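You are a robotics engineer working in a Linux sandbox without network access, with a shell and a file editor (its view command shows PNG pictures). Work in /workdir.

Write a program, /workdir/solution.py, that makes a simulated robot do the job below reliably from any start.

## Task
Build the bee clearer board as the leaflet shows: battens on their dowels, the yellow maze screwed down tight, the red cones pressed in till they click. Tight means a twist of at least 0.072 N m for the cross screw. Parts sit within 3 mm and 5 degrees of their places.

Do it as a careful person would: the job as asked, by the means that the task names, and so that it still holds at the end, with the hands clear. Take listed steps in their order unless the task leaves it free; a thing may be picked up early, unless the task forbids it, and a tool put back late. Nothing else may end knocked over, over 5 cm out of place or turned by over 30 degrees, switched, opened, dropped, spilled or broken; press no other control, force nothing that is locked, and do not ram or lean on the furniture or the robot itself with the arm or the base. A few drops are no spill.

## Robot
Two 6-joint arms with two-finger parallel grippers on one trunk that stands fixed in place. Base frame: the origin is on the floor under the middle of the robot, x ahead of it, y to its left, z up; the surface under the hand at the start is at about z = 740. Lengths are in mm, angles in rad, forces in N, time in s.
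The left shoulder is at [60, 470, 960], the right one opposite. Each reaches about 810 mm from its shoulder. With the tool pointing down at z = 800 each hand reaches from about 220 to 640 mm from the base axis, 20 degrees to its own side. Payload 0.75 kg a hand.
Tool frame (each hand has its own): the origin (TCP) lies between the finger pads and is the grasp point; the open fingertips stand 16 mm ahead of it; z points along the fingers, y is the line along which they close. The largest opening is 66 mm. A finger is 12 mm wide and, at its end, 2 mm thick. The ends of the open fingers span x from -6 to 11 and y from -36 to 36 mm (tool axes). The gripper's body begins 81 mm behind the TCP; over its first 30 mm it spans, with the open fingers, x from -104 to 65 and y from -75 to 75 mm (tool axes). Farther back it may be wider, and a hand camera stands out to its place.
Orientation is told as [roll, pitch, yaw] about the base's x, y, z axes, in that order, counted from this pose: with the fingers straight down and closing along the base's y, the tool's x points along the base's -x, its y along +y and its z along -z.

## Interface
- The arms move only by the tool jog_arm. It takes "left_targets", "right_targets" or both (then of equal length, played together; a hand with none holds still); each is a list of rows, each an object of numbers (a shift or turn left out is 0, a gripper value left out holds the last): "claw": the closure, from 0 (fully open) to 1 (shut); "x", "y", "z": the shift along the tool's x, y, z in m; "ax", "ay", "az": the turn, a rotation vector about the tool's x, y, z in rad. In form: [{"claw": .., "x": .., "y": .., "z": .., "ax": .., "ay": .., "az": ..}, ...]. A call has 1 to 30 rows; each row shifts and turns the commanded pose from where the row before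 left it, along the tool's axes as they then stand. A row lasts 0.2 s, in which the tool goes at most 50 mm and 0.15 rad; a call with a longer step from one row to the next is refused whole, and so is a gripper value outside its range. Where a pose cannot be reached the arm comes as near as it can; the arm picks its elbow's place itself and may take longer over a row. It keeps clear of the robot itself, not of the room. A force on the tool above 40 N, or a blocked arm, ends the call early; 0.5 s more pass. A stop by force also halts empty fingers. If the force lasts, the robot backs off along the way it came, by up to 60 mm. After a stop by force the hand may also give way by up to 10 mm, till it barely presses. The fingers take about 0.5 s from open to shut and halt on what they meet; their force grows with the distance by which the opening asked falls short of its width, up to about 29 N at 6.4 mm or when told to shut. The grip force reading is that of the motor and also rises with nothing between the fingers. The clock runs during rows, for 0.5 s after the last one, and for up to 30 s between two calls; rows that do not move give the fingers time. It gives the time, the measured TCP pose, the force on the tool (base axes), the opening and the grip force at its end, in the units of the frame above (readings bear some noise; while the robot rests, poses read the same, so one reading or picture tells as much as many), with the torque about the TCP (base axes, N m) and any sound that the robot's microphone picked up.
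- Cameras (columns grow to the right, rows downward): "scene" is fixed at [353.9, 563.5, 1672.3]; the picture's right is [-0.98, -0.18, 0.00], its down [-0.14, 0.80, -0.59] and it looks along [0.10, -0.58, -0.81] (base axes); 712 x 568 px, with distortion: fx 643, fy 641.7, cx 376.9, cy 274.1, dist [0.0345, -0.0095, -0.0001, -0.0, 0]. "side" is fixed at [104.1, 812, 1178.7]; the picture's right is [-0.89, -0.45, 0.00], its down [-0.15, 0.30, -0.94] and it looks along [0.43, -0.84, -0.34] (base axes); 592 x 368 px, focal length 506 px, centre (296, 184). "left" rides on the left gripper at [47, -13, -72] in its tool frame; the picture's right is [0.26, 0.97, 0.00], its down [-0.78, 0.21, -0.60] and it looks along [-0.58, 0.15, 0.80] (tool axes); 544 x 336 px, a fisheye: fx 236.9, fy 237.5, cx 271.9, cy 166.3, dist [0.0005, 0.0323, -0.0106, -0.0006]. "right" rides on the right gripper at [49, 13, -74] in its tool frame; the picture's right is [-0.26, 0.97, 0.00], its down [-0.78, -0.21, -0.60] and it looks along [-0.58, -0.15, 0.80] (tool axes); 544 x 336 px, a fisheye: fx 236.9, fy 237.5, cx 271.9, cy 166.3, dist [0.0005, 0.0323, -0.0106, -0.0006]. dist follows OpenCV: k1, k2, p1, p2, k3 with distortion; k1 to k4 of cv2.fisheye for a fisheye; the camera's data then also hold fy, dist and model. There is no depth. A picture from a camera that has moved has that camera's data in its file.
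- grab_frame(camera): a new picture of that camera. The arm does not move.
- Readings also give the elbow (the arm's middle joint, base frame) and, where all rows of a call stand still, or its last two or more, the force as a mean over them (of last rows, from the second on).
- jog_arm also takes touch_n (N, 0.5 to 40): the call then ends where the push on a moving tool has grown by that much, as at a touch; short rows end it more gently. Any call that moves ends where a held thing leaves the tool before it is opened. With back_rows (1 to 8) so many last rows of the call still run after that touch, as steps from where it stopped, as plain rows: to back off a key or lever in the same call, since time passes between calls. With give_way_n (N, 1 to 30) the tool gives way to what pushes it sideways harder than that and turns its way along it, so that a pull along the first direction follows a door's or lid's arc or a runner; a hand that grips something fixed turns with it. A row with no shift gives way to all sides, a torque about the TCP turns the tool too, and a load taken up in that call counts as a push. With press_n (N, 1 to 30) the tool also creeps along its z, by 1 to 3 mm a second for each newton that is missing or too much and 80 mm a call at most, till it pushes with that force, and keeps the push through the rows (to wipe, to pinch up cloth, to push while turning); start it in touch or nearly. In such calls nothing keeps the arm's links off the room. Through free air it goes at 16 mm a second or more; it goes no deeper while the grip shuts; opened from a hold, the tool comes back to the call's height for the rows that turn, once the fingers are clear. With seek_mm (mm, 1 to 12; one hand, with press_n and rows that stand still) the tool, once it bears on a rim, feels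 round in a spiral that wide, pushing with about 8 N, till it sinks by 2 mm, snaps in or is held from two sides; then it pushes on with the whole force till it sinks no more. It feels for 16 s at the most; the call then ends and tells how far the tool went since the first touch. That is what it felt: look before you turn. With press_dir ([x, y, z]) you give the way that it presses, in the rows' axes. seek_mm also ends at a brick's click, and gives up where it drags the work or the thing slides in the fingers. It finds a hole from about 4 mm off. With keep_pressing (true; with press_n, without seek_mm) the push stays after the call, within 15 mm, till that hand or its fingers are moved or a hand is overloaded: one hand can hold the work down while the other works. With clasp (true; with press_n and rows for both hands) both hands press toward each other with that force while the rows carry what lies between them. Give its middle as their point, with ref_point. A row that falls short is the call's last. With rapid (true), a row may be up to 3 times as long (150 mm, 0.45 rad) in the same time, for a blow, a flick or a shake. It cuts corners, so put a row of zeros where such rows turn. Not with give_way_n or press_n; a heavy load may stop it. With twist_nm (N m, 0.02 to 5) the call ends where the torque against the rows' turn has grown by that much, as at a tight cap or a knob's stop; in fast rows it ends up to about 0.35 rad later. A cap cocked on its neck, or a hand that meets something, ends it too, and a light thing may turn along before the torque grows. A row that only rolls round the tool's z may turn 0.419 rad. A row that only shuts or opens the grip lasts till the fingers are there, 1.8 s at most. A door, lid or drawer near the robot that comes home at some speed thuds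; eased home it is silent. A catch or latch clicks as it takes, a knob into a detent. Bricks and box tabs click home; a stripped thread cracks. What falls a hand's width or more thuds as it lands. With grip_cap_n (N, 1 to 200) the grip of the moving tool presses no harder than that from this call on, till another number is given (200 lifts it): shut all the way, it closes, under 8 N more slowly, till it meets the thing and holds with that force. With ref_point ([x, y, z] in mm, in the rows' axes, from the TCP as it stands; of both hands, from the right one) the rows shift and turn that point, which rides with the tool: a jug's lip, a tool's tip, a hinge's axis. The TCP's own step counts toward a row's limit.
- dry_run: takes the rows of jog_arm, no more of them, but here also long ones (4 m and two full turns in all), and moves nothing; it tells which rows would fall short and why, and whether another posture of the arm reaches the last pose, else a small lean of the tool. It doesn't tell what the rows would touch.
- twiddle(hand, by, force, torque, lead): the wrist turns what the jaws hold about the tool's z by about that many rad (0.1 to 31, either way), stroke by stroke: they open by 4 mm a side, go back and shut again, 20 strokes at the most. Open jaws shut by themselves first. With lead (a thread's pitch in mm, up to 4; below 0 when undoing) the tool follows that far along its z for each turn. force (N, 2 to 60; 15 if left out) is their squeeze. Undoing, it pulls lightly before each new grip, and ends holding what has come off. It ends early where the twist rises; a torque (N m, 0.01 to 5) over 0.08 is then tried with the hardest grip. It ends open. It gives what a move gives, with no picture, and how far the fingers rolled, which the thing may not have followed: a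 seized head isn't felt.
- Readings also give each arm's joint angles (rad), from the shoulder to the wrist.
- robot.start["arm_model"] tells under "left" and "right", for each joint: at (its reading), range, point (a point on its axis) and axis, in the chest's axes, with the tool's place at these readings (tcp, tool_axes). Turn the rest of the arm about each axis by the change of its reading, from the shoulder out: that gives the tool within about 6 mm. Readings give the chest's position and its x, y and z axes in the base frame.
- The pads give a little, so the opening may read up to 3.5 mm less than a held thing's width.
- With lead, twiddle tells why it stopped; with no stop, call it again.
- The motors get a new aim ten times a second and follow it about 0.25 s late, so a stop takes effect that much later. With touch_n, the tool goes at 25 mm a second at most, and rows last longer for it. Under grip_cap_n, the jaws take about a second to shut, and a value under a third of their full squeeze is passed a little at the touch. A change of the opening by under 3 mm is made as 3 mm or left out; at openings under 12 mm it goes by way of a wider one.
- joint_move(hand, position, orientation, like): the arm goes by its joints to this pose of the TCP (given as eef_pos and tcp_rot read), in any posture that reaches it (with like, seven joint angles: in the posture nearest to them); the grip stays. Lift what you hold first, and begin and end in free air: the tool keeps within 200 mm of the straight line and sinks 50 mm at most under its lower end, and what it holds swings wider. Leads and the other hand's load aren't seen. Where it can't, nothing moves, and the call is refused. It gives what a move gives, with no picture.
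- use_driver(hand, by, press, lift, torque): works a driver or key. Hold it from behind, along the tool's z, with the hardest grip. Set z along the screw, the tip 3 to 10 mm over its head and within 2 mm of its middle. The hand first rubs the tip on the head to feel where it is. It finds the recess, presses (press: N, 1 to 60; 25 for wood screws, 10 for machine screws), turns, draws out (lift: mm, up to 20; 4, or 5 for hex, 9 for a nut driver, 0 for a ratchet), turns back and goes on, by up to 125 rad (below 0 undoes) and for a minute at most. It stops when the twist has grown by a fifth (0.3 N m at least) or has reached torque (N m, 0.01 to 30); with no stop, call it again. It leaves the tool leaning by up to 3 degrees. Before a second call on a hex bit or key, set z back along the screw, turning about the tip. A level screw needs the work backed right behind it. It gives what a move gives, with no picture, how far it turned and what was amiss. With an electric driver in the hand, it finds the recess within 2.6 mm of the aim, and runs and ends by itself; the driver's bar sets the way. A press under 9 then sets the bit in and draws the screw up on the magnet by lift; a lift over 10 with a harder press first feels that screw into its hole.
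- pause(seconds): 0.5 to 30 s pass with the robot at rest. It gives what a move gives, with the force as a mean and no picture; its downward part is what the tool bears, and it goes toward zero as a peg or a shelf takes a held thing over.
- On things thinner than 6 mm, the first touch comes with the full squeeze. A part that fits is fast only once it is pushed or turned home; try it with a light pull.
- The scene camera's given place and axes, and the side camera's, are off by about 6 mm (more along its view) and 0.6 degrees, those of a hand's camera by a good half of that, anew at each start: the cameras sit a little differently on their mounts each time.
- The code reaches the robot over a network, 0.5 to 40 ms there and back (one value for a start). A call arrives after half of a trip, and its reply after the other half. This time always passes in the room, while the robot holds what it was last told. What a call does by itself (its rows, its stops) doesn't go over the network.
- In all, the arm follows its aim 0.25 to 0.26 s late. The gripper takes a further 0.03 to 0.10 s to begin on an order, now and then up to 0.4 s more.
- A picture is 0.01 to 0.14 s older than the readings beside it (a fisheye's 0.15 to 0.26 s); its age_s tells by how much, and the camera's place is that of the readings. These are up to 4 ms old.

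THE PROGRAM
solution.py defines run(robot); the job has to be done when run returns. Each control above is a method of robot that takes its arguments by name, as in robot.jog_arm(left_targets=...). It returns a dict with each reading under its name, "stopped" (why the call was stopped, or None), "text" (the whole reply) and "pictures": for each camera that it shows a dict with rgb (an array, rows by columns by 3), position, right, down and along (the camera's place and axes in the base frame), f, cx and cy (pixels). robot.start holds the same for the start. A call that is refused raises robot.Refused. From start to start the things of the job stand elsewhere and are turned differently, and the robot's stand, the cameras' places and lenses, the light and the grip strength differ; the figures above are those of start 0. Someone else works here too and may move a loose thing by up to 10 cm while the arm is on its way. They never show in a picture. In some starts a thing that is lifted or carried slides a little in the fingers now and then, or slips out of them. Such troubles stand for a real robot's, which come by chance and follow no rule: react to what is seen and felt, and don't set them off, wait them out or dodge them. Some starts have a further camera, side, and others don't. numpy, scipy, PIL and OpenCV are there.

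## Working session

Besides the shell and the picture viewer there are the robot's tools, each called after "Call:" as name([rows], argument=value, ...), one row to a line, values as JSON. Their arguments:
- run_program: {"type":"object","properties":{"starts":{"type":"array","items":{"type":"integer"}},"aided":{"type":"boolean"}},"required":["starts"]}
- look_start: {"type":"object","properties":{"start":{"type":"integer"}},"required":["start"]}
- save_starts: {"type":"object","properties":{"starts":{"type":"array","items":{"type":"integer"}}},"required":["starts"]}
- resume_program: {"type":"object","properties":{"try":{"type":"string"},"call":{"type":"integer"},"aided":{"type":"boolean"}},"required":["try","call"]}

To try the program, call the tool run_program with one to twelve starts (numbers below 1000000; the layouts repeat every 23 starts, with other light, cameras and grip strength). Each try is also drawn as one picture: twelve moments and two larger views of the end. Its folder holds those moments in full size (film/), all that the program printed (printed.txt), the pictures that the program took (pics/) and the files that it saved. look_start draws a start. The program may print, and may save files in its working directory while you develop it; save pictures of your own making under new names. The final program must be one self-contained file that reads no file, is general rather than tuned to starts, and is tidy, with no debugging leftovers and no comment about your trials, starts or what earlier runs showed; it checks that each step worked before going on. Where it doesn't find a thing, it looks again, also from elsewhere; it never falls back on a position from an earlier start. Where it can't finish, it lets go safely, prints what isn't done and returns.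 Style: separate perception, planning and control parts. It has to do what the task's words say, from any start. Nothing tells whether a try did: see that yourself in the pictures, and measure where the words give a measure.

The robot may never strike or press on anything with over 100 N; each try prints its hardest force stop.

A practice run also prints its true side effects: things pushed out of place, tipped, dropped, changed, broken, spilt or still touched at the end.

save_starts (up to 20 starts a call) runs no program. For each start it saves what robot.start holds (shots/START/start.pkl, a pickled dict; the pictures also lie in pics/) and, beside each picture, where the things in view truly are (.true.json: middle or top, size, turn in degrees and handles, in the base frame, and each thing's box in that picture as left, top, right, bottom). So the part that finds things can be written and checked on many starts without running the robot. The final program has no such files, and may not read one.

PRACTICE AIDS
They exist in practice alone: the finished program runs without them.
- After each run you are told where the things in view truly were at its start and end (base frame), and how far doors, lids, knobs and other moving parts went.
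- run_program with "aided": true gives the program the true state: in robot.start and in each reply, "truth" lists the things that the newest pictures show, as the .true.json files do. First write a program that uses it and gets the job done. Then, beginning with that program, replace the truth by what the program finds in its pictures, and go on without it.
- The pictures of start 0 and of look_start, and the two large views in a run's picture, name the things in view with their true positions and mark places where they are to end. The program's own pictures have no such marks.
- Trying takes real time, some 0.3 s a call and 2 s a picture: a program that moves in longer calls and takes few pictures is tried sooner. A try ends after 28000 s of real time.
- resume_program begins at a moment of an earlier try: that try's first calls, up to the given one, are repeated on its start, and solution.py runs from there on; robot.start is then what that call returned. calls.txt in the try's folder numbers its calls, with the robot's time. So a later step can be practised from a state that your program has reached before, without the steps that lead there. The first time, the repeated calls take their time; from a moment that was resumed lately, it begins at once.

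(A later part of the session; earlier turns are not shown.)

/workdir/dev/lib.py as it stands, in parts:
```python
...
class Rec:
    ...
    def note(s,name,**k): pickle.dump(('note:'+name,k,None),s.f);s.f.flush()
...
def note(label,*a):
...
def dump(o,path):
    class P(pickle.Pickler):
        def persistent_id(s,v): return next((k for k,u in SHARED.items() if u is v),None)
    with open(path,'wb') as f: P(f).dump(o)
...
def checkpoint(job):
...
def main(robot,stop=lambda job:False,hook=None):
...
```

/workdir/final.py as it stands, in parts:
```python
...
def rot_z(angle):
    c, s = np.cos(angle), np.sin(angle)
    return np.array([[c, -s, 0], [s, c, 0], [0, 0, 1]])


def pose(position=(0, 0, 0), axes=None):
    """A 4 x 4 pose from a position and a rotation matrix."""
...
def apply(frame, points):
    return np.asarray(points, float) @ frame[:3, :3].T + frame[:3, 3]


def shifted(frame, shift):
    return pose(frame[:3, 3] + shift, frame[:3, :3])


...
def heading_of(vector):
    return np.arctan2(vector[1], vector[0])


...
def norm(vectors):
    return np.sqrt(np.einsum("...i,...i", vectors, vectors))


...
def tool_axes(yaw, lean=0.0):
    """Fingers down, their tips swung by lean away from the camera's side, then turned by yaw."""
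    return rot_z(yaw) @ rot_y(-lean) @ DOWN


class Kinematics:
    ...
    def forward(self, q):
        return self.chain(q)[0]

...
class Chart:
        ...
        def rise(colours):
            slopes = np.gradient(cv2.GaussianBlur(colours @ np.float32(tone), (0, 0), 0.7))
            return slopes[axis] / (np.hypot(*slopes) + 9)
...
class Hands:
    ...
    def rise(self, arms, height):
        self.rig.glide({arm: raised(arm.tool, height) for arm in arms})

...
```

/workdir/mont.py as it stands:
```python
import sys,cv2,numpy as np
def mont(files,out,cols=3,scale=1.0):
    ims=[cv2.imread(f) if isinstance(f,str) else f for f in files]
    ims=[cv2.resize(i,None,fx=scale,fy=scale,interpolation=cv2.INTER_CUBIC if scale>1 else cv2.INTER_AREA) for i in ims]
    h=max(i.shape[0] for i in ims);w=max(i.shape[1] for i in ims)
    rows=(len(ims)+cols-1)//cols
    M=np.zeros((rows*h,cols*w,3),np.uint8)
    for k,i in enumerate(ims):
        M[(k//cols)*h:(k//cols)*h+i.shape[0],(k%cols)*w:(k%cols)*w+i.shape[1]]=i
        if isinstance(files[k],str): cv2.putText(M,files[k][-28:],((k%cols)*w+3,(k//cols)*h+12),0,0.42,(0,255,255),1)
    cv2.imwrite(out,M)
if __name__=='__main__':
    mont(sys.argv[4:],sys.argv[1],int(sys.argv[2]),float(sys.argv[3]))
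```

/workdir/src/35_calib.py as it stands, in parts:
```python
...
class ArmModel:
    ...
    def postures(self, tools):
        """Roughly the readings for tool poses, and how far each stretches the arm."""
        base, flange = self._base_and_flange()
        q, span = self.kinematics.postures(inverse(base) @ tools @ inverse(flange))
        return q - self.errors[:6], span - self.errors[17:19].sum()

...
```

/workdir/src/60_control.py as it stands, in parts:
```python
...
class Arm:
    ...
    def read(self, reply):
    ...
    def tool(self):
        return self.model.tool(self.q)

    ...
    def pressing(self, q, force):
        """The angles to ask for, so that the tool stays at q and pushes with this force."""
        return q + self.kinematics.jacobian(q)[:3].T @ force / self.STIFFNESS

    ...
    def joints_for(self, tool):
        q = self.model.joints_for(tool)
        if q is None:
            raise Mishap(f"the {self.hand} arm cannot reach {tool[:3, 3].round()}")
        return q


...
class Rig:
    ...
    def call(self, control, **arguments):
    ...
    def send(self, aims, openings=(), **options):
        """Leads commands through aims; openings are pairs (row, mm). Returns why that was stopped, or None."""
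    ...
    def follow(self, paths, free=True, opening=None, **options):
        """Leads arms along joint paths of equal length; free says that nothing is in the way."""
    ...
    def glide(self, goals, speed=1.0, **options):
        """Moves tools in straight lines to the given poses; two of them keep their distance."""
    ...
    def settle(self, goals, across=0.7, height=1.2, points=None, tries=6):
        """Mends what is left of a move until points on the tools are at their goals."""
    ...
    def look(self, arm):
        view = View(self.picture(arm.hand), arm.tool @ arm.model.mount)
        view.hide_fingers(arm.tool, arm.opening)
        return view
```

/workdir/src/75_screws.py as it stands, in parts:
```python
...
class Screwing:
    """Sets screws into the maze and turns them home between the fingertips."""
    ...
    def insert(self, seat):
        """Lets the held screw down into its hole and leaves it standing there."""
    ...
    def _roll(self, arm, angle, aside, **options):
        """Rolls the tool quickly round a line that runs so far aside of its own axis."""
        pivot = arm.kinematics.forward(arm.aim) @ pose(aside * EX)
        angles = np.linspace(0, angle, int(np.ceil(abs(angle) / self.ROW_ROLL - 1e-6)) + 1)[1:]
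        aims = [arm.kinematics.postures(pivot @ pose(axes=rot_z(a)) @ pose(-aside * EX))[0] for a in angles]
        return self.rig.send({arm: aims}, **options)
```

```bash
cd /workdir && cat src/00_head.py src/60_control.py src/75_screws.py
```

```text
"""Builds the bee clearer board with two soft arms and their hand cameras.

The leaflet's order is kept: long battens, short battens, maze, screws, cones.
The file has these parts: geometry and the parts' shapes, perception (fitting the shapes to
pictures), planning (reach, grips, free room), control (moving the arms) and the job itself.
Lengths are in mm and angles in rad.
"""
import collections
import contextlib
import functools
import itertools
import re

import cv2
import numpy as np
from scipy import ndimage
from scipy.spatial.transform import Rotation


# ======================================================================================
# Control: moving the soft arms
# ======================================================================================

class Arm:
    """One arm's readings, its last command, and how far its joints lag behind a command.

    Friction leaves each joint some play round the middle of its lag. A command therefore leads
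    the wanted angle by that middle, and by the play in the direction of travel.
    """

    PLAY = np.array([0.0052, 0.0128, 0.006, 0.002, 0.0015, 0.0055])
    STIFFNESS = np.array([300, 300, 200, 45, 45, 20]) * 1000.0
    LEAST_STEP = np.array([0.003, 0.003, 0.003, 0.0008, 0.0008, 0.003])

    def __init__(self, hand, start):
        self.hand = hand
        self.kinematics = Kinematics(start["arm_model"][hand], np.array(start["chest position"]))
        self.model, self.shoulder = ArmModel(self.kinematics), self.kinematics.shoulder
        self.read(start)
        self.rest_here()

    def rest_here(self):
        """Notes that the command is the measured pose, as it is at first and after a stop."""
        self.aim, self.lag, self.usual_lag = self.q, np.zeros(6), np.zeros(6)

    def read(self, reply):
        weights = np.array([10, 10, 10, 3000, 3000, 3000])
        q = self.kinematics.joints(reply[self.hand + "_joint angles"])
        miss = weights * twist_between(self.kinematics.forward(q), told_tool_pose(reply, self.hand))
        jacobian = weights[:, None] * self.kinematics.jacobian(q)
        self.q = q + np.linalg.solve(jacobian.T @ jacobian + 3000 ** 2 * np.eye(6), jacobian.T @ miss)
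        self.opening = reply[self.hand + "_gripper_width"]
        self.force = np.array(reply[self.hand + "_force"])

    @property
    def tool(self):
        return self.model.tool(self.q)

    frame = tool                            # as the carrier of a part

    def commands_for(self, path):
        """The aims that make the joints follow a path, and their last directions of travel."""
        aims, heading, turning_point = [], np.zeros(6), self.q
        for q in path:
            moves = np.abs(q - turning_point) > 0.0007
            heading = np.where(moves, np.sign(q - turning_point), heading)
            turning_point = np.where(moves, q, turning_point)
            aims.append(q + self.lag + heading * self.PLAY)
        return aims, heading

    def rows_for(self, aims):
        """The rows that take the command through these aims."""
        poses = [self.kinematics.forward(aim) for aim in [self.aim] + aims]
        steps = [inverse(a) @ b for a, b in zip(poses, poses[1:])]
        return [{name: float(value) for name, value in zip(("x", "y", "z", "ax", "ay", "az"), row)}
                for row in np.round([np.r_[step[:3, 3] / 1000, rotvec(step[:3, :3])] for step in steps], 10)]

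    def learn_lag(self, before, heading):
        """Learns from a move through free air that began at the angles before."""
        moved, far = (self.q - before) * heading > 0.0004, np.abs(self.q - before).max() > 0.1
        lag = self.aim - self.q - heading * self.PLAY
        self.lag = self.lag + np.abs(heading) * np.where(moved & ~far, 0.5, 0.7) * (lag - self.lag)
        self.usual_lag = self.usual_lag + moved * (0.5 if far else 0.2) * (lag - self.usual_lag)

    def pressing(self, q, force):
        """The angles to ask for, so that the tool stays at q and pushes with this force."""
        return q + self.kinematics.jacobian(q)[:3].T @ force / self.STIFFNESS

    def circling(self, q, radii):
        """A path on which the wrist alone leads the tool round its place at q."""
        sideways = self.kinematics.jacobian(q)[:2, 3:]
        upright = np.vstack([sideways, 150 * self.kinematics.jacobian(q)[5, 3:]])
        to_joints = np.linalg.solve(upright.T @ upright + 400 * np.eye(3), sideways.T)
        return [q + np.r_[0, 0, 0, to_joints @ (radius * rot_z(1.1 * k)[:2, 0])]
                for k, radius in enumerate(radii)]

    def misses(self, goal, points):
        """How far points that ride on the tool are from where the goal has them."""
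        return apply(goal, points) - apply(self.tool, points)

    def correction(self, goal, points):
        """The angles that mend a small miss; its last part is left to the finer wrist."""
        tool = self.tool
        weights = np.vstack([np.diag([1, 1, 0.6]) @ carried(tool[:3, 3], point)[:3] / np.sqrt(len(points))
                             for point in apply(tool, points)] + [np.eye(6)[3:] * [[50], [50], [100]]])
        miss = weights @ twist_between(tool, goal)
        jacobian = weights @ self.kinematics.jacobian(self.q + self.model.errors[:6])
        used = np.ones(6, bool)
        for least in (self.LEAST_STEP * [1, 1, 1, 0, 0, 0], self.LEAST_STEP, None):
            step, part = np.zeros(6), jacobian[:, used]
            step[used] = np.linalg.solve(part.T @ part + 30 * np.eye(used.sum()), part.T @ miss)
            if least is not None:
                used &= np.abs(step) >= least
        return self.q + step

    def joints_for(self, tool):
        q = self.model.joints_for(tool)
        if q is None:
            raise Mishap(f"the {self.hand} arm cannot reach {tool[:3, 3].round()}")
        return q


class Mishap(Exception):
    """A step went otherwise than planned; it may be tried again."""


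class Rig:
    """Moves the arms, alone or together, and takes their pictures."""

    ROW_SHIFT, ROW_TURN, ROWS = 36.0, 0.11, 30

    def __init__(self, robot):
        self.robot = robot
        self.arms = {hand: Arm(hand, robot.start) for hand in HANDS}
        self.fixed_cameras = [camera for camera in robot.start["pictures"] if camera not in HANDS]
        self.reply, self.clicked = robot.start, False

    def call(self, control, **arguments):
        try:
            self.reply = getattr(self.robot, control)(**arguments)
        except self.robot.Refused as refusal:
            raise Mishap(f"a move was refused: {refusal}") from refusal
        for arm in self.arms.values():
            arm.read(self.reply)
        self.clicked |= bool(re.search("heard: .*(snap|click)", self.reply["text"]))
        for sound in re.findall("heard: .*", self.reply["text"]): note("HEARD", sound)  # DEV
        return self.reply

    def send(self, aims, openings=(), **options):
        """Leads commands through aims; openings are pairs (row, mm). Returns why that was stopped, or None."""
        for first in range(0, len(next(iter(aims.values()))), self.ROWS):
            chunks = {arm: own[first:first + self.ROWS] for arm, own in aims.items()}
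            targets = {arm.hand + "_targets": arm.rows_for(chunk) for arm, chunk in chunks.items()}
            for rows, (index, opening) in itertools.product(targets.values(), openings):
                if first <= index < first + self.ROWS:
                    rows[index - first]["claw"] = 1 - opening / Fingers.WIDEST
            reply = self.call("jog_arm", **targets, **options)
            stopped = reply["stopped"] or "".join(re.findall(".*out of reach.*", reply["text"]))
            for arm, chunk in chunks.items():
                arm.aim = chunk[-1]
                if stopped:
                    arm.rest_here()
            if stopped:
                return stopped
        return None

    def follow(self, paths, free=True, opening=None, **options):
        """Leads arms along joint paths of equal length; free says that nothing is in the way."""
        before, headings, aims = {arm: arm.q for arm in paths}, {}, {}
        for arm, path in paths.items():
            aims[arm], headings[arm] = arm.commands_for(path)
        lead_in = int(np.ceil(max(
            self._rows_needed([arm.kinematics.forward(q) for q in (arm.aim, own[0])]) / 1.2
            for arm, own in aims.items())))
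        aims = {arm: list(np.linspace(arm.aim, own[0], lead_in + 1)[1:-1]) + own + own[-1:]
                for arm, own in aims.items()}
        stopped = self.send(aims, [] if opening is None else [(0, opening)], **options)
        if stopped:
            raise Mishap(stopped)
        for arm in paths if free else ():
            arm.learn_lag(before[arm], headings[arm])

    def _fractions(self, length, speed):
        """Eased fractions of a way that is so many full rows long."""
        count = int(np.ceil(length / speed)) + (2 if length > 0.15 else 0)
        steps = np.minimum(np.minimum(np.arange(count) + 0.5, np.arange(count)[::-1] + 0.5), 2.0)
        return np.cumsum(steps) / steps.sum() if count else np.ones(1)

    def _rows_needed(self, poses):
        twists = np.array([twist_between(a, b) for a, b in zip(poses, poses[1:])])
        return len(twists) * max(norm(twists[:, :3]).max() / self.ROW_SHIFT,
                                 norm(twists[:, 3:]).max() / self.ROW_TURN)

    def _joint_paths(self, legs, speed):
        """Paths of equal length for legs (from, to) of each arm."""
        length = max(max(self._rows_needed([arm.kinematics.forward(q) for q in np.linspace(*leg, 9)]),
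                         np.abs(leg[1] - leg[0]).max() / 0.2) for arm, leg in legs.items())
        fractions = self._fractions(length, speed)
        return {arm: [a + f * (b - a) for f in fractions] for arm, (a, b) in legs.items()}

    def swing(self, goals, speed=1.0, **options):
        """Moves arms by their joints to the given angles."""
        self.follow(self._joint_paths({arm: (arm.q, goal) for arm, goal in goals.items()}, speed), **options)

    def swing_through(self, arm, stations, speed=1.0, **options):
        legs = zip([arm.q] + stations, stations)
        self.follow({arm: [q for leg in legs for q in self._joint_paths({arm: leg}, speed)[arm]]}, **options)

    def glide(self, goals, speed=1.0, **options):
        """Moves tools in straight lines to the given poses; two of them keep their distance."""
        length = max(self._rows_needed([arm.tool, goal]) for arm, goal in goals.items())
        start, end = (np.mean([tool[:3, 3] for tool in tools], 0)
                      for tools in ([arm.tool for arm in goals], goals.values()))
        paths = {}
        for arm, goal in goals.items():
            tool = arm.tool
            turn = twist_between(tool, goal)[3:]
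            lever, last_lever = tool[:3, 3] - start, rot(-turn) @ (goal[:3, 3] - end)
            paths[arm] = [arm.joints_for(pose(
                start + f * (end - start) + rot(f * turn) @ (lever + f * (last_lever - lever)),
                rot(f * turn) @ tool[:3, :3])) for f in self._fractions(length, speed)]
        self.follow(paths, **options)

    def trace(self, arm, tools, rows_each=3):
        """Leads a tool that touches something through a few poses that lie close together."""
        stations = [arm.joints_for(tool) for tool in tools]
        legs = zip([arm.q] + stations, stations)
        self.follow({arm: [q for leg in legs for q in np.linspace(*leg, rows_each + 1)[1:]]}, free=False)

    def settle(self, goals, across=0.7, height=1.2, points=None, tries=6):
        """Mends what is left of a move until points on the tools are at their goals."""
        points = points or dict.fromkeys(goals, [Fingers.TIP * EZ])
        for _ in range(tries):
            misses = {arm: arm.misses(goal, points[arm]) for arm, goal in goals.items()}
            off = [arm for arm, miss in misses.items()
                   if norm(miss[:, :2]).max() > across or abs(miss[:, 2].mean()) > height]
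            if not off:
                return
            self.swing({arm: arm.correction(goals[arm], points[arm]) for arm in off})

    def set_opening(self, arms, opening, **options):
        """Takes the push off the joints, then moves the fingers."""
        for arm in arms:
            arm.lag = arm.usual_lag
        self.send({arm: [arm.q + arm.lag] * 4 for arm in arms}, [(2, opening)], **options)

    def picture(self, camera):
        return self.robot.grab_frame(camera=camera)["pictures"][camera]

    def look(self, arm):
        view = View(self.picture(arm.hand), arm.tool @ arm.model.mount)
        view.hide_fingers(arm.tool, arm.opening)
        return view


# ======================================================================================
# Control: setting and tightening screws
# ======================================================================================

class Screwing:
    """Sets screws into the maze and turns them home between the fingertips."""

    LONG_STROKE, SHORT_STROKE, LAST_STROKE, ROW_ROLL = 5.0, 2.4, 1.2, 0.4
    SEATING_TWIST, ASIDE = 0.04, 2.0

    def __init__(self, hands):
        self.hands, self.rig, self.sight = hands, hands.rig, hands.sight
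        self.seated = self.proud = None     # of the screw that is being turned

    def insert(self, seat):
        """Lets the held screw down into its hole and leaves it standing there."""
        hold, (arm,) = self.hands.hold, self.hands.hold.arms
        seated = self.hands.board.frame @ seat

        def tip_at(offset):
            return hold.tools(shifted(seated, offset + Screw.LENGTH * EZ))

        # The shiny tip shows by its colour against the plain yellow between the maze's holes.
        sight = (tip_at(0)[arm] @ arm.model.mount)[:3, 3] - seated[:3, 3]
        aside = 5 * EZ + 10 * sight * (1, 1, 0) / sight[2] - 13.5 * np.sign(seat[0, 3]) * self.hands.board.frame[:3, 0]
        self.hands.carry(shifted(seated, aside + (Screw.LENGTH + 12) * EZ))
        for attempt in range(24):
            if attempt % 3 == 0:
                self.rig.glide(tip_at(aside))
                self.rig.settle(tip_at(aside), 2.0, 2.0, tries=3)
                view = self.rig.look(arm)
                with contextlib.suppress(Mishap):
                    seated = self.sight.screw_seat(arm, view, seat)
                with contextlib.suppress(Mishap):
                    self.sight.held(arm, view, hold)
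                self.rig.glide(tip_at(6 * EZ))
            if self._peck(arm, seated, tip_at) < -1.8:
                for depth in (6, 9):
                    self.rig.glide(tip_at(-depth * EZ), free=False)
                    note("down", self._tip(seated), arm.force)  # DEV
                self.hands.check_hold()
                if self._tip(seated)[2] < -5:
                    note("in", self.rig.look(arm))  # DEV
                    self.hands.release()
                    hold.part.seat, hold.part.local = seat, raised(seat, Screw.STANDING)
                    return
            self.hands.rise([arm], 5 - self._tip(seated)[2])
            self.hands.check_hold()
        raise Mishap("the screw does not go into its hole")

    def _tip(self, seated):
        return apply(self.hands.hold.part.frame, SCREW.holes[0]) - seated[:3, 3]

    def _peck(self, arm, seated, tip_at):
        """Dips the tip towards the hole by the shoulder alone, which keeps its line. Gives its height."""
        points = [apply(self.hands.hold.part.local, SCREW.holes[0])]
        shoulder = carried(arm.tool[:3, 3], seated[:3, 3])[:3] @ arm.kinematics.jacobian(arm.q)[:, 1]
        way = shoulder / shoulder[2]
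        self.rig.glide(tip_at(2.5 * way))
        for _ in range(5):
            tip = self._tip(seated)
            if norm(tip - tip[2] * way) < 0.4 and 1 < tip[2] < 4.5:
                break
            self.rig.swing({arm: arm.correction(tip_at(np.clip(tip[2], 1.5, 4) * way)[arm], points)})
        tip = self._tip(seated)
        self.rig.swing({arm: arm.q - np.eye(6)[1] * (tip[2] + 3) / shoulder[2]}, free=False)
        note("peck", tip - tip[2] * way, self._tip(seated))  # DEV
        return self._tip(seated)[2]

    def drive(self, screw):
        """Turns a standing screw down till it bears, and then tight."""
        arm = min(self.rig.arms.values(), key=lambda arm: upright_strain([arm], [screw.frame[:3, 3]])[0])
        self.hands.make_room_for([arm])
        self.seated, self.proud = self.hands.board.frame @ screw.seat, screw.local[2, 3] - screw.seat[2, 3]
        self.hands.travel(arm, self._over(arm, 30, self.LONG_STROKE), 32)
        for count in range(20):
            stroke = self.LONG_STROKE if self.proud > 0.9 else self.SHORT_STROKE
            self._grip(arm, screw, max(self.proud - 1, 0.4), stroke, 0.0, look=count % 3 == 0)
            bears = self._turn(arm, stroke, 0.0, twist_nm=self.SEATING_TWIST)
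            self.proud -= stroke / (2 * np.pi) * Screw.PITCH
            screw.local = raised(screw.seat, max(self.proud, 0))
            if bears and self.proud < 1.8 or self.proud < -1.0:
                break
        else:
            raise Mishap("the screw does not come down")
        # The pads hold more twist in a quick stroke than in a slow one.
        self.proud = 0.0
        for count in range(8):
            self._grip(arm, screw, 0.4, self.LAST_STROKE, self.ASIDE, look=count % 2 == 0)
            self._turn(arm, self.LAST_STROKE, self.ASIDE)
        self.hands.rise([arm], self.hands.HOVER)

    def _over(self, arm, height, stroke, aside=0.0):
        """The tool's pose before a stroke, with the head so far aside along the pads."""
        axes = tool_axes(heading_of(self.seated[:3, 3] - arm.shoulder) + stroke / 2)
        return pose(self.seated[:3, 3] + (Fingers.TIP + height) * EZ - aside * axes[:, 0], axes)

    def _look(self, arm, screw, stroke):
        """Sees where the screw is, and how far it has still to go."""
        self.rig.glide({arm: raised(arm.tool, self.seated[2, 3] + Fingers.TIP + 15 - arm.tool[2, 3])}, opening=32)
        self.rig.swing({arm: arm.joints_for(self._over(arm, 15, stroke))})
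        view = self.rig.look(arm)
        self.seated = self.sight.screw_seat(arm, view, screw.seat)
        seen = self.sight.standing_proud(view, screw, self.seated, max(self.proud, 0))
        note("proud", seen, self.proud)  # DEV
        if abs(seen - self.proud) > 1.3 and self.proud != 0:
            self.proud = (self.proud + seen) / 2
        self.rig.glide({arm: self._over(arm, max(self.proud, 0) + 3, stroke)}, opening=18)

    def _grip(self, arm, screw, height, stroke, aside, look):
        """Shuts the fingertips on the head, with the wrist wound back for a stroke."""
        for attempt in range(4):
            if look or attempt:
                self._look(arm, screw, stroke)
            start = self._over(arm, height - 0.4 * attempt, stroke, aside)
            turn_back = arm.joints_for(start)[5] - arm.q[5]
            if abs(turn_back) > 0.3:
                self._roll(arm, turn_back, 0.0)
            self.rig.glide({arm: start}, free=False)
            self.rig.settle({arm: start}, 0.9, 0.7, tries=3)
            note("grip", twist_between(arm.tool, start)[:3])  # DEV
            with contextlib.suppress(Mishap):
                return self.hands.shut_on([arm], SCREW)
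            self.rig.set_opening([arm], 18)
        raise Mishap("the fingers do not get hold of the screw's head")

    def _turn(self, arm, angle, aside, **options):
        """Turns the gripped head and lets go of it. Tells whether the twist ended the stroke."""
        roll = arm.q[5]  # DEV
        stopped = self._roll(arm, angle, aside, **options)
        note("stroke", arm.q[5] - roll, arm.opening, (stopped or "")[:70])  # DEV
        self.rig.set_opening([arm], 18)
        return stopped is not None and "torque grew" in stopped

    def _roll(self, arm, angle, aside, **options):
        """Rolls the tool quickly round a line that runs so far aside of its own axis."""
        pivot = arm.kinematics.forward(arm.aim) @ pose(aside * EX)
        angles = np.linspace(0, angle, int(np.ceil(abs(angle) / self.ROW_ROLL - 1e-6)) + 1)[1:]
        aims = [arm.kinematics.postures(pivot @ pose(axes=rot_z(a)) @ pose(-aside * EX))[0] for a in angles]
        return self.rig.send({arm: aims}, **options)
```

```bash
cd /workdir && grep -n -A1 "^def \|^class \|^    def " src/10_geometry.py | grep -v "^--" | cut -c1-170
```

```text
11:def rot(vector):
12-    return cv2.Rodrigues(np.asarray(vector, float))[0]
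15:def rotvec(matrix):
16-    return Rotation.from_matrix(matrix).as_rotvec()
19:def rot_y(angle):
20-    c, s = np.cos(angle), np.sin(angle)
24:def rot_z(angle):
25-    c, s = np.cos(angle), np.sin(angle)
29:def pose(position=(0, 0, 0), axes=None):
30-    """A 4 x 4 pose from a position and a rotation matrix."""
38:def flat_pose(x, y, z, yaw):
39-    return pose((x, y, z), rot_z(yaw))
42:def inverse(frame):
43-    return pose(-frame[:3, :3].T @ frame[:3, 3], frame[:3, :3].T)
46:def apply(frame, points):
47-    return np.asarray(points, float) @ frame[:3, :3].T + frame[:3, 3]
50:def shifted(frame, shift):
51-    return pose(frame[:3, 3] + shift, frame[:3, :3])
54:def nudged(frame, twist):
55-    """The frame shifted by twist[:3] and turned about its origin by twist[3:] (outer axes)."""
59:def raised(frame, height):
60-    return shifted(frame, height * EZ)
63:def twist_between(start, end):
64-    return np.r_[end[:3, 3] - start[:3, 3], rotvec(end[:3, :3] @ start[:3, :3].T)]
67:def yaw_of(frame):
68-    return np.arctan2(frame[1, 0], frame[0, 0])
71:def heading_of(vector):
72-    return np.arctan2(vector[1], vector[0])
75:def tilt_of(frame):
76-    return np.arccos(np.clip(frame[2, 2], -1, 1))
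79:def circle(count):
80-    return np.arange(count) * 2 * np.pi / count
83:def wrap(angle, period=2 * np.pi):
84-    return (angle + period / 2) % period - period / 2
87:def norm(vectors):
88-    return np.sqrt(np.einsum("...i,...i", vectors, vectors))
91:def cross(a, b):
92-    a, b = np.asarray(a), np.asarray(b)
96:def unit(vectors):
97-    return vectors / np.maximum(norm(vectors), 1e-9)[..., None]
100:def tool_axes(yaw, lean=0.0):
101-    """Fingers down, their tips swung by lean away from the camera's side, then turned by yaw."""
105:class Kinematics:
106-    """One arm's chain: waist, shoulder, elbow and a three-joint wrist."""
111:    def __init__(self, model, chest):
112-        self.shoulder = np.array(model["point"][1]) + chest
118:    def joints(self, reading):
119-        return np.array(reading)[self.TURNING] * self.signs
121:    def chain(self, q):
122-        """The tool's pose, and a point on each joint's axis with that axis."""
133:    def forward(self, q):
134-        return self.chain(q)[0]
136:    def jacobian(self, q):
137-        tool, points, directions = self.chain(q)
140:    def postures(self, tools):
141-        """The joint angles for tool poses, and how far each puts the wrist from the shoulder."""
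156:class Lens:
157-    """Maps between a camera's own axes and its pixels."""
159:    def __init__(self, picture):
160-        self.focal = np.array([picture["f"], picture.get("fy", picture["f"])], float)
166:    def _fisheye_radius(self, angle):
167-        k, a2 = self.dist, angle * angle
170:    def _distort(self, xy):
171-        k, (x, y) = self.dist, np.moveaxis(xy, -1, 0)
177:    def project(self, points):
178-        if self.fisheye:
186:    def rays(self, pixels):
187-        target = (np.asarray(pixels, float) - self.centre) / self.focal
200:def told_camera_pose(picture):
201-    axes = np.array([picture["right"], picture["down"], picture["along"]], float).T
206:def told_tool_pose(reply, hand):
207-    turn = Rotation.from_euler("xyz", reply[hand + "_tcp_rot"]).as_matrix()
```

```bash
cd /workdir && cat > solution.py <<'EOF'
import sys
sys.path.insert(0,'/workdir/dev')
import lib
from lib import *
def ang(job,y):
    out={}
    for cam in ('left','scene'):
        T=job.rig.robot.grab_frame(camera=cam)['truth']
        for t in T:
            if 'cross' in t['name'] and abs(t['centre'][1]-y)<30: out['s']=(t['centre'][2],t['yaw'])
            if 'clearer b' in t['name']: out['b']=(t['centre'][:2],t['yaw'])
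            if 'driver' in t['name']: out['d']=(t['centre'],t['tilt'],t['yaw'])
        if len(out)==3: break
    return str(out)
def hook(job):
    rig,H=job.rig,job.hands;arm=rig.arms['right'];B=job.board.frame;left=rig.arms['left']
    S=apply(B,(70,0,14));ax=tool_axes(heading_of(S-arm.shoulder));tip=np.array([2.0,0,83.5])
    tip=tip+arm.tool[:3,:3].T@np.array([-4.05,-5.84,1.1]);note('tip',tip)
    def over(h): return pose(S+h*EZ-ax@tip,ax)
    H.rise([arm],8);rig.glide({arm:over(3)});rig.settle({arm:over(3)},0.5,1,{arm:[tip]})
    v=rig.look(left);out=[(v,apply(arm.tool,tip),S,arm.tool)]
    note('a',ang(job,-33),apply(arm.tool,tip)-S)
    rig.glide({arm:over(0)},free=False)
    q=arm.joints_for(over(-2))
    rig.follow({arm:list(np.linspace(arm.q,arm.pressing(q,-6*EZ),5)[1:])},free=False)
    note('b',ang(job,-33),apply(arm.tool,tip)-S,arm.force)
    v=rig.look(left);out.append((v,apply(arm.tool,tip),S,arm.tool))
    dump(out,'views.ck')
    base=arm.kinematics.forward(arm.aim);piv=apply(arm.kinematics.forward(arm.aim),tip)
    for k in range(1,22):
        a=-0.1*k
        T=pose(piv)@pose(axes=rot_z(a))@pose(-piv)@base
        rig.send({arm:[arm.kinematics.postures(T)[0]]*2})
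        note('r',a,arm.q[5],np.array(rig.reply['right_ft_torque'])*1000,arm.force,apply(arm.tool,tip)-S,ang(job,-33))
    v=rig.look(left);out.append((v,apply(arm.tool,tip),S,arm.tool))
    dump(out,'views.ck')
    return True
def run(robot): lib.main(robot,hook=hook)
EOF
```

```text
(no output)
```

Call:
resume_program(try="runs/046_start4", call=614, aided=true)

```text
start 4: the program ran to its end; ended at 966 s after 57 calls; force stops 0; side effects: clearer driver is still touched; picture: runs/047_start4/film.png
truly, at the start (base frame, mm): clearer board middle [580.0, -128.0, 753.0], turned -97.0 degrees; long batten middle [339.0, -73.0, 749.0], turned -87.0 degrees; short batten middle [533.0, 211.0, 749.0], turned 16.0 degrees; long batten middle [411.0, -119.0, 749.0], turned -91.0 degrees; short batten middle [342.0, 356.0, 749.0], turned -91.0 degrees; escape maze middle [548.0, -462.0, 745.0], turned -3.0 degrees; escape cone middle [616.0, 329.0, 752.0], turned 141.0 degrees; escape cone middle [491.0, 317.0, 752.0], turned -115.0 degrees; escape cone middle [392.0, -426.0, 752.0], turned 5.0 degrees; escape cone middle [355.0, -545.0, 752.0], turned -149.0 degrees; cross screw middle [667.0, -458.0, 754.0], turned -90.0 degrees; cross screw middle [667.0, -502.0, 754.0], turned -90.0 degrees
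truly, at the end (base frame, mm): clearer board middle [401.0, -103.0, 753.0], turned -91.0 degrees; long batten middle [496.0, -104.0, 758.0], turned -91.0 degrees; short batten middle [404.0, 148.0, 758.0], turned -1.0 degrees; long batten middle [306.0, -101.0, 758.0], turned -91.0 degrees; short batten middle [398.0, -353.0, 758.0], turned 179.0 degrees; escape maze middle [401.0, -103.0, 754.0], turned 90.0 degrees; escape cone middle [616.0, 329.0, 752.0], turned 141.0 degrees; escape cone middle [491.0, 317.0, 752.0], turned -115.0 degrees; escape cone middle [392.0, -426.0, 752.0], turned 5.0 degrees; escape cone middle [355.0, -545.0, 752.0], turned -149.0 degrees; cross screw middle [400.0, -173.0, 758.0], turned 44.0 degrees; cross screw middle [402.0, -33.0, 753.0], turned -91.0 degrees; stubby screwdriver middle [398.0, -42.0, 807.0], turned -30.0 degrees; scrap tray middle [545.0, 450.0, 751.0], turned -90.0 degrees
```

```bash
cd /workdir && cut -c1-250 runs/047_start4/log.txt
```

```text
[614] tip (9.1 -0.5 82.4)
[624] a {'b': ([402.0, -103.0], -91.0), 's': (753.0, -91.0), 'd': ([410.0, -28.0, 813.0], 89, 8.0)} (1.4 -1.7 4.0)
[627] b {'b': ([402.0, -103.0], -91.0), 's': (753.0, -91.0), 'd': ([413.0, -27.0, 810.0], 88, 19.0)} (4.9 -0.3 0.4) (5.1 -1.0 5.8)
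[630] r -0.10 0.09 (-160.0 -310.0 100.0) (8.2 3.4 8.7) (4.4 -2.2 -2.6) {'b': ([401.0, -103.0], -91.0), 's': (753.0, -91.0), 'd': ([413.0, -29.0, 807.0], 87, 14.0)}
[632] r -0.20 0.19 (-330.0 -170.0 110.0) (7.6 2.9 10.4) (4.3 -2.1 -2.6) {'b': ([401.0, -103.0], -91.0), 's': (753.0, -91.0), 'd': ([413.0, -30.0, 807.0], 87, 13.0)}
[634] r -0.30 0.29 (-190.0 -280.0 110.0) (6.2 1.3 9.2) (4.0 -2.1 -2.7) {'b': ([401.0, -103.0], -91.0), 's': (753.0, -91.0), 'd': ([413.0, -31.0, 807.0], 86, 16.0)}
[636] r -0.40 0.39 (-300.0 -310.0 100.0) (7.9 2.1 8.2) (4.3 -2.4 -2.8) {'b': ([401.0, -103.0], -91.0), 's': (753.0, -91.0), 'd': ([413.0, -32.0, 807.0], 86, 16.0)}
[638] r -0.50 0.49 (-10.0 -420.0 80.0) (3.9 -0.5 3.1) (4.0 -2.3 -2.8) {'b': ([401.0, -103.0], -91.0), 's': (753.0, -91.0), 'd': ([413.0, -33.0, 807.0], 85, 17.0)}
[640] r -0.60 0.59 (-90.0 -400.0 80.0) (3.5 -0.6 7.4) (3.7 -2.6 -2.9) {'b': ([401.0, -103.0], -91.0), 's': (753.0, -91.0), 'd': ([413.0, -35.0, 807.0], 85, 17.0)}
[642] r -0.70 0.68 (-300.0 -150.0 140.0) (4.4 -1.0 12.2) (3.2 -2.5 -2.8) {'b': ([401.0, -103.0], -91.0), 's': (753.0, -91.0), 'd': ([412.0, -36.0, 807.0], 84, 16.0)}
[644] r -0.80 0.79 (-190.0 -240.0 80.0) (7.3 2.4 7.1) (3.1 -2.6 -2.9) {'b': ([401.0, -103.0], -91.0), 's': (753.0, -91.0), 'd': ([412.0, -37.0, 807.0], 84, 14.0)}
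[646] r -0.90 0.89 (-300.0 -80.0 40.0) (5.1 0.0 11.2) (2.7 -2.3 -3.0) {'b': ([401.0, -103.0], -91.0), 's': (753.0, -91.0), 'd': ([412.0, -38.0, 807.0], 84, 14.0)}
[648] r -1.00 0.99 (-310.0 -150.0 50.0) (5.1 0.8 10.1) (2.6 -2.0 -2.8) {'b': ([401.0, -103.0], -91.0), 's': (753.0, -91.0), 'd': ([411.0, -39.0, 807.0], 83, 12.0)}
[650] r -1.10 1.09 (-140.0 -320.0 40.0) (4.2 -0.4 4.4) (2.3 -2.2 -2.9) {'b': ([401.0, -103.0], -91.0), 's': (753.0, -91.0), 'd': ([410.0, -39.0, 807.0], 83, 8.0)}
[652] r -1.20 1.20 (-290.0 -100.0 50.0) (4.2 0.2 10.2) (1.9 -1.9 -3.0) {'b': ([401.0, -103.0], -91.0), 's': (753.0, -91.0), 'd': ([410.0, -40.0, 807.0], 83, 6.0)}
[654] r -1.30 1.31 (-130.0 -190.0 40.0) (5.8 1.0 6.5) (1.8 -1.5 -2.9) {'b': ([401.0, -103.0], -91.0), 's': (753.0, -91.0), 'd': ([409.0, -41.0, 807.0], 82, 2.0)}
[656] r -1.40 1.42 (-250.0 -140.0 30.0) (3.7 0.1 10.7) (1.0 -0.8 -3.1) {'b': ([401.0, -103.0], -91.0), 's': (753.0, -91.0), 'd': ([408.0, -41.0, 807.0], 82, -1.0)}
[658] r -1.50 1.53 (-80.0 -220.0 30.0) (6.9 2.3 6.2) (0.1 0.0 -3.4) {'b': ([401.0, -103.0], -91.0), 's': (753.0, -91.0), 'd': ([406.0, -41.0, 807.0], 81, -6.0)}
[660] r -1.60 1.64 (-30.0 -250.0 30.0) (5.9 2.7 5.0) (-0.3 1.1 -3.4) {'b': ([401.0, -103.0], -91.0), 's': (753.0, -91.0), 'd': ([405.0, -41.0, 807.0], 80, -11.0)}
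[662] r -1.70 1.74 (20.0 -330.0 20.0) (7.9 3.5 5.7) (-0.7 1.7 -3.3) {'b': ([401.0, -103.0], -91.0), 's': (753.0, -91.0), 'd': ([404.0, -41.0, 807.0], 80, -14.0)}
[664] r -1.80 1.86 (-120.0 -230.0 10.0) (5.6 3.2 6.2) (-1.4 1.7 -3.4) {'b': ([401.0, -103.0], -91.0), 's': (753.0, -91.0), 'd': ([402.0, -42.0, 807.0], 80, -19.0)}
[666] r -1.90 1.97 (-30.0 -290.0 40.0) (3.7 1.2 7.6) (-1.2 2.2 -3.5) {'b': ([401.0, -103.0], -91.0), 's': (753.0, -91.0), 'd': ([401.0, -42.0, 807.0], 80, -23.0)}
[668] r -2.00 2.09 (-60.0 -270.0 -30.0) (4.8 1.7 5.5) (-1.5 2.6 -3.4) {'b': ([401.0, -103.0], -91.0), 's': (753.0, -91.0), 'd': ([399.0, -42.0, 807.0], 80, -27.0)}
[670] r -2.10 2.19 (-10.0 -300.0 -10.0) (4.9 2.8 3.4) (-1.1 2.6 -3.2) {'b': ([401.0, -103.0], -91.0), 's': (753.0, -91.0), 'd': ([399.0, -42.0, 807.0], 81, -30.0)}
[671] END t=966 cpu=2 wall=78
```

```bash
cd /workdir && cat > solution.py <<'EOF'
import sys
sys.path.insert(0,'/workdir/dev')
import lib
from lib import *
def get(job,y=-33):
    out={}
    for cam in ('left','scene'):
        T=job.rig.robot.grab_frame(camera=cam)['truth']
        for t in T:
            if 'cross' in t['name'] and abs(t['centre'][1]-y)<30: out['s']=(t['centre'],t['yaw'])
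            if 'clearer b' in t['name']: out['b']=(t['centre'][:2],t['yaw'])
            if 'driver' in t['name']: out['d']=(t['centre'],t['tilt'],t['yaw'])
        if len(out)==3: break
    return out
def off(o):
    c,t,y=o['d'];t,y=np.radians([t,y]);a=np.array([np.cos(t)*np.cos(y),np.cos(t)*np.sin(y),np.sin(t)])
    return np.array(c)-47*a-np.array([401.7,-33,763]),a
def hook(job):
    rig,H=job.rig,job.hands;arm=rig.arms['right'];B=job.board.frame;left=rig.arms['left']
    tip=np.array([2.0,0,83.5]);out=[]
    H.rise([arm],3)
    for k in range(4):
        o=get(job);d,a=off(o);note('a',str(o),d)
        if k and norm(d[:2])<0.9: break
        g=shifted(arm.tool,-d+3*EZ);rig.glide({arm:g});rig.settle({arm:g},0.5,1,{arm:[tip]})
    out.append((rig.look(left),apply(arm.tool,tip)))
    g=shifted(arm.tool,-d-1.5*EZ)
    rig.glide({arm:g},free=False);o=get(job);note('b',str(o),off(o)[0],arm.force)
    out.append((rig.look(left),apply(arm.tool,tip)))
    q=arm.joints_for(g)
    rig.follow({arm:list(np.linspace(arm.q,arm.pressing(q,-5*EZ),5)[1:])},free=False)
    o=get(job);note('c',str(o),off(o)[0],arm.force)
    out.append((rig.look(left),apply(arm.tool,tip)))
    base=arm.kinematics.forward(arm.aim);piv=apply(arm.kinematics.forward(arm.aim),arm.tool[:3,:3].T@(-83.5*off(o)[1])+[2,0,0])
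    for k in range(1,22):
        a=-0.1*k
        T=pose(piv)@pose(axes=rot_z(a))@pose(-piv)@base
        rig.send({arm:[arm.kinematics.postures(T)[0]]*2});o=get(job)
        note('r',a,arm.q[5],np.array(rig.reply['right_ft_torque'])*1000,arm.force,off(o)[0],o['d'][1],o['s'][1],o['b'][1])
    out.append((rig.look(left),apply(arm.tool,tip)))
    dump(out,'views.ck')
    return True
def run(robot): lib.main(robot,hook=hook)
EOF
```

```text
(no output)
```

Call:
resume_program(try="runs/046_start4", call=614, aided=true)

```text
start 4: the program ran to its end; ended at 985 s after 83 calls; force stops 0; side effects: clearer driver is still touched; picture: runs/048_start4/film.png
truly, at the start (base frame, mm): clearer board middle [580.0, -128.0, 753.0], turned -97.0 degrees; long batten middle [339.0, -73.0, 749.0], turned -87.0 degrees; short batten middle [533.0, 211.0, 749.0], turned 16.0 degrees; long batten middle [411.0, -119.0, 749.0], turned -91.0 degrees; short batten middle [342.0, 356.0, 749.0], turned -91.0 degrees; escape maze middle [548.0, -462.0, 745.0], turned -3.0 degrees; escape cone middle [616.0, 329.0, 752.0], turned 141.0 degrees; escape cone middle [491.0, 317.0, 752.0], turned -115.0 degrees; escape cone middle [392.0, -426.0, 752.0], turned 5.0 degrees; escape cone middle [355.0, -545.0, 752.0], turned -149.0 degrees; cross screw middle [667.0, -458.0, 754.0], turned -90.0 degrees; cross screw middle [667.0, -502.0, 754.0], turned -90.0 degrees
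truly, at the end (base frame, mm): clearer board middle [402.0, -103.0, 753.0], turned -91.0 degrees; long batten middle [497.0, -104.0, 758.0], turned -91.0 degrees; short batten middle [406.0, 148.0, 758.0], turned -1.0 degrees; long batten middle [307.0, -101.0, 758.0], turned -91.0 degrees; short batten middle [398.0, -353.0, 758.0], turned 179.0 degrees; escape maze middle [402.0, -103.0, 754.0], turned 90.0 degrees; escape cone middle [616.0, 329.0, 752.0], turned 141.0 degrees; escape cone middle [491.0, 317.0, 752.0], turned -115.0 degrees; escape cone middle [392.0, -426.0, 752.0], turned 5.0 degrees; escape cone middle [355.0, -545.0, 752.0], turned -149.0 degrees; cross screw middle [401.0, -173.0, 758.0], turned 44.0 degrees; cross screw middle [403.0, -33.0, 753.0], turned -91.0 degrees; stubby screwdriver middle [381.0, -28.0, 797.0], turned -10.0 degrees; scrap tray middle [545.0, 450.0, 751.0], turned -90.0 degrees
```

```bash
cd /workdir && cut -c1-250 runs/048_start4/log.txt
```

```text
[616] a {'b': ([402.0, -103.0], -91.0), 's': ([403.0, -33.0, 753.0], -91.0), 'd': ([405.0, -34.0, 815.0], 89, 0.0)} (2.5 -1.0 5.0)
[624] a {'b': ([402.0, -103.0], -91.0), 's': ([403.0, -33.0, 753.0], -91.0), 'd': ([404.0, -34.0, 812.0], 89, 18.0)} (1.5 -1.3 2.0)
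[632] a {'b': ([402.0, -103.0], -91.0), 's': ([403.0, -33.0, 753.0], -91.0), 'd': ([402.0, -35.0, 814.0], 90, 3.0)} (0.3 -2.0 4.0)
[640] a {'b': ([402.0, -103.0], -91.0), 's': ([403.0, -33.0, 753.0], -91.0), 'd': ([401.0, -34.0, 811.0], 90, -15.0)} (-0.7 -1.0 1.0)
[650] b {'b': ([402.0, -103.0], -91.0), 's': ([403.0, -33.0, 753.0], -91.0), 'd': ([406.0, -28.0, 813.0], 89, 43.0)} (3.7 4.4 3.0) (-5.6 -11.7 0.1)
[653] c {'b': ([402.0, -103.0], -91.0), 's': ([403.0, -33.0, 753.0], -91.0), 'd': ([406.0, -28.0, 810.0], 89, 38.0)} (3.7 4.5 0.0) (1.4 -4.5 8.9)
[656] r -0.10 0.10 (-330.0 0.0 100.0) (6.1 2.1 10.1) (1.8 5.3 0.0) 88 -91.00 -91.00
[658] r -0.20 0.19 (-270.0 -340.0 80.0) (6.8 2.2 7.1) (1.8 4.4 0.0) 88 -91.00 -91.00
[660] r -0.30 0.29 (-400.0 -30.0 100.0) (6.0 1.4 12.0) (1.1 2.9 0.1) 87 -91.00 -91.00
[662] r -0.40 0.39 (-230.0 -250.0 60.0) (3.3 -0.8 5.3) (1.1 2.0 0.1) 87 -91.00 -91.00
[664] r -0.50 0.49 (-420.0 0.0 80.0) (4.5 0.5 10.2) (1.1 1.0 0.1) 87 -91.00 -91.00
[666] r -0.60 0.59 (-480.0 90.0 90.0) (4.4 0.8 12.2) (0.3 -0.4 0.1) 86 -91.00 -91.00
[668] r -0.70 0.70 (-430.0 -180.0 70.0) (6.2 0.2 7.6) (-0.7 -1.2 0.1) 86 -91.00 -91.00
[670] r -0.80 0.80 (-350.0 -130.0 60.0) (6.3 1.2 7.7) (-0.7 -2.2 0.1) 86 -91.00 -91.00
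[672] r -0.90 0.90 (-20.0 30.0 80.0) (3.0 3.4 -1.4) (-16.0 7.0 -8.9) 87 -91.00 -91.00
[674] r -1.00 1.01 (-120.0 140.0 30.0) (4.3 4.9 1.1) (-17.0 5.1 -12.9) 87 -91.00 -91.00
[676] r -1.10 1.12 (-70.0 130.0 40.0) (5.1 5.1 2.8) (-17.1 5.3 -12.9) 87 -91.00 -91.00
[678] r -1.20 1.23 (-110.0 130.0 30.0) (3.5 4.2 1.6) (-18.9 4.4 -12.9) 86 -91.00 -91.00
[680] r -1.30 1.33 (10.0 60.0 50.0) (3.4 3.1 1.0) (-18.9 4.4 -12.9) 86 -91.00 -91.00
[682] r -1.40 1.44 (-140.0 110.0 50.0) (4.7 4.6 2.5) (-19.0 4.6 -12.9) 86 -91.00 -91.00
[684] r -1.50 1.56 (-100.0 180.0 30.0) (3.7 4.6 1.6) (-20.0 4.8 -12.9) 86 -91.00 -91.00
[686] r -1.60 1.66 (-160.0 120.0 10.0) (3.9 3.9 1.4) (-20.0 3.9 -12.9) 86 -91.00 -91.00
[688] r -1.70 1.78 (-50.0 80.0 10.0) (4.0 4.4 -0.7) (-21.0 5.1 -12.9) 86 -91.00 -91.00
[690] r -1.80 1.88 (-50.0 60.0 20.0) (5.2 4.9 -0.6) (-21.0 5.2 -12.9) 86 -91.00 -91.00
[692] r -1.90 1.99 (-20.0 70.0 50.0) (3.5 5.3 0.9) (-23.0 6.3 -12.9) 86 -91.00 -91.00
[694] r -2.00 2.11 (40.0 10.0 40.0) (0.6 0.2 -0.4) (-22.9 5.5 -12.9) 86 -91.00 -91.00
[696] r -2.10 2.22 (100.0 -10.0 30.0) (1.6 0.9 -1.2) (-23.1 5.4 -12.9) 87 -91.00 -91.00
[697] END t=984 cpu=2 wall=83
```

```bash
cd /workdir && python - <<'EOF'
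s=open('solution.py').read()
a=s.index("    H.rise([arm],3)");b=s.index("    return True")
s=s[:a]+'''    H.rise([arm],6)
    for k in range(7):
        o=get(job);d,a=off(o);note('a',str(o),d)
        if k and norm(d[:2]-(0.7,0))<0.9: break
        g=shifted(arm.tool,-d+(0.7,0,6));rig.glide({arm:g});rig.settle({arm:g},0.5,1.5,{arm:[tip]})
    checkpoint(job)
    r=rig.call('use_driver',hand='right',by=2.0,press=8,lift=4,torque=0.12)
    o=get(job);note('u',r['text'][:400].replace('\\n',' | '),str(o),off(o)[0])
    note('full',[l for l in r['text'].split('\\n') if not l.startswith(('left','right','chest','time'))])
'''+s[b:]
open('solution.py','w').write(s)
EOF
```

```text
(no output)
```

Call:
resume_program(try="runs/046_start4", call=614, aided=true)

```text
start 4: the program ran to its end; ended at 978 s after 25 calls; force stops 0; side effects: clearer driver is still touched; picture: runs/049_start4/film.png
truly, at the start (base frame, mm): clearer board middle [580.0, -128.0, 753.0], turned -97.0 degrees; long batten middle [339.0, -73.0, 749.0], turned -87.0 degrees; short batten middle [533.0, 211.0, 749.0], turned 16.0 degrees; long batten middle [411.0, -119.0, 749.0], turned -91.0 degrees; short batten middle [342.0, 356.0, 749.0], turned -91.0 degrees; escape maze middle [548.0, -462.0, 745.0], turned -3.0 degrees; escape cone middle [616.0, 329.0, 752.0], turned 141.0 degrees; escape cone middle [491.0, 317.0, 752.0], turned -115.0 degrees; escape cone middle [392.0, -426.0, 752.0], turned 5.0 degrees; escape cone middle [355.0, -545.0, 752.0], turned -149.0 degrees; cross screw middle [667.0, -458.0, 754.0], turned -90.0 degrees; cross screw middle [667.0, -502.0, 754.0], turned -90.0 degrees
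truly, at the end (base frame, mm): clearer board middle [402.0, -102.0, 753.0], turned -91.0 degrees; long batten middle [497.0, -104.0, 758.0], turned -91.0 degrees; short batten middle [406.0, 148.0, 758.0], turned -1.0 degrees; long batten middle [307.0, -101.0, 758.0], turned -91.0 degrees; short batten middle [398.0, -353.0, 758.0], turned 179.0 degrees; escape maze middle [402.0, -103.0, 754.0], turned 90.0 degrees; escape cone middle [616.0, 329.0, 752.0], turned 141.0 degrees; escape cone middle [491.0, 317.0, 752.0], turned -115.0 degrees; escape cone middle [392.0, -426.0, 752.0], turned 5.0 degrees; escape cone middle [355.0, -545.0, 752.0], turned -149.0 degrees; cross screw middle [401.0, -172.0, 758.0], turned 44.0 degrees; cross screw middle [403.0, -32.0, 753.0], turned -91.0 degrees; stubby screwdriver middle [408.0, -24.0, 792.0], turned 4.0 degrees; scrap tray middle [545.0, 450.0, 751.0], turned -90.0 degrees
```

```bash
cd /workdir && cut -c1-700 runs/049_start4/log.txt
```

```text
[616] a {'b': ([402.0, -103.0], -91.0), 's': ([403.0, -33.0, 753.0], -91.0), 'd': ([404.0, -35.0, 815.0], 89, -6.0)} (1.5 -1.9 5.0)
[624] a {'b': ([402.0, -103.0], -91.0), 's': ([403.0, -33.0, 753.0], -91.0), 'd': ([404.0, -35.0, 816.0], 90, -17.0)} (2.3 -2.0 6.0)
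[632] a {'b': ([402.0, -103.0], -91.0), 's': ([403.0, -33.0, 753.0], -91.0), 'd': ([405.0, -33.0, 816.0], 89, -4.0)} (2.5 0.1 6.0)
[636] a {'b': ([402.0, -103.0], -91.0), 's': ([403.0, -33.0, 753.0], -91.0), 'd': ([403.0, -33.0, 816.0], 89, 13.0)} (0.5 -0.2 6.0)
[637] CK t=952 cpu=1 wall=17
[639] u time_s: 978.2 | left_eef_pos: [441.1, 107.7, 825.5] | left_tcp_rot: [0.017, -0.509, -1.787] | left_force: [-0.4, 0.4, 0.3] | left_ft_torque: [-0.01, 0.01, -0.06] | left_gripper_width: 65.9 | left_gripper_force: 0.1 | left_joint angles: [0.59, 0.646, 0.0, 1.504, 0.621, 0.876, -1.571] | left_elbow: [249.0, 343.1, 1164.0] | right_eef_pos: [387.6, -34.7, 817.9] | right_tcp_rot: [-0.078, -0.625, 0.206] | right_force: [1.6,  {'b': ([402.0, -102.0], -91.0), 's': ([403.0, -32.0, 753.0], -91.0), 'd': ([408.0, -24.0, 792.0], 52, 4.0)} (-22.6 7.0 -8.0)
[639] full turned: 0.419 stopped: the bit has left its recess
[639] END t=978 cpu=1 wall=48
```

```bash
cd /workdir && python - <<'EOF'
s=open('solution.py').read()
a=s.index("    H.rise([arm],6)");b=s.index("    return True")
s=s[:a]+'''    aim=np.array([0.7,0,0]);bias=np.zeros(3)
    for k in range(8):
        d=off(get(job))[0]
        g=shifted(arm.tool,-d+aim+(0,0,2.5));rig.glide({arm:g});rig.settle({arm:g},0.5,1.0,{arm:[tip]},tries=3)
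        d=off(get(job))[0];note('hover',d)
        if norm((d-aim)[:2])>1.3: continue
        lag=arm.lag
        rig.glide({arm:shifted(arm.tool,-d+aim-bias+(0,0,-2))},free=False)
        e=off(get(job))[0];note('down',e,arm.force)
        if norm((e-aim)[:2])<1.3: break
        bias+=0.6*(e-aim)*(1,1,0);H.rise([arm],5)
    q=arm.q
    for f in (2,4):
        rig.follow({arm:[arm.pressing(q,-f*EZ)]*2},free=False)
        o=get(job);note('c',str(o),off(o)[0],arm.force)
    checkpoint(job)
    sc=Screwing(H)
    for k in range(1,24):
        sc._roll(arm,0.1,2.0);o=get(job)
        note('r',arm.q[5],np.array(rig.reply['right_ft_torque'])*1000,arm.force,off(o)[0],o['d'][1],o['s'][1],o['b'][1])
        if off(o)[0][2]<-6: break
'''+s[b:]
open('solution.py','w').write(s)
EOF
```

```text
(no output)
```

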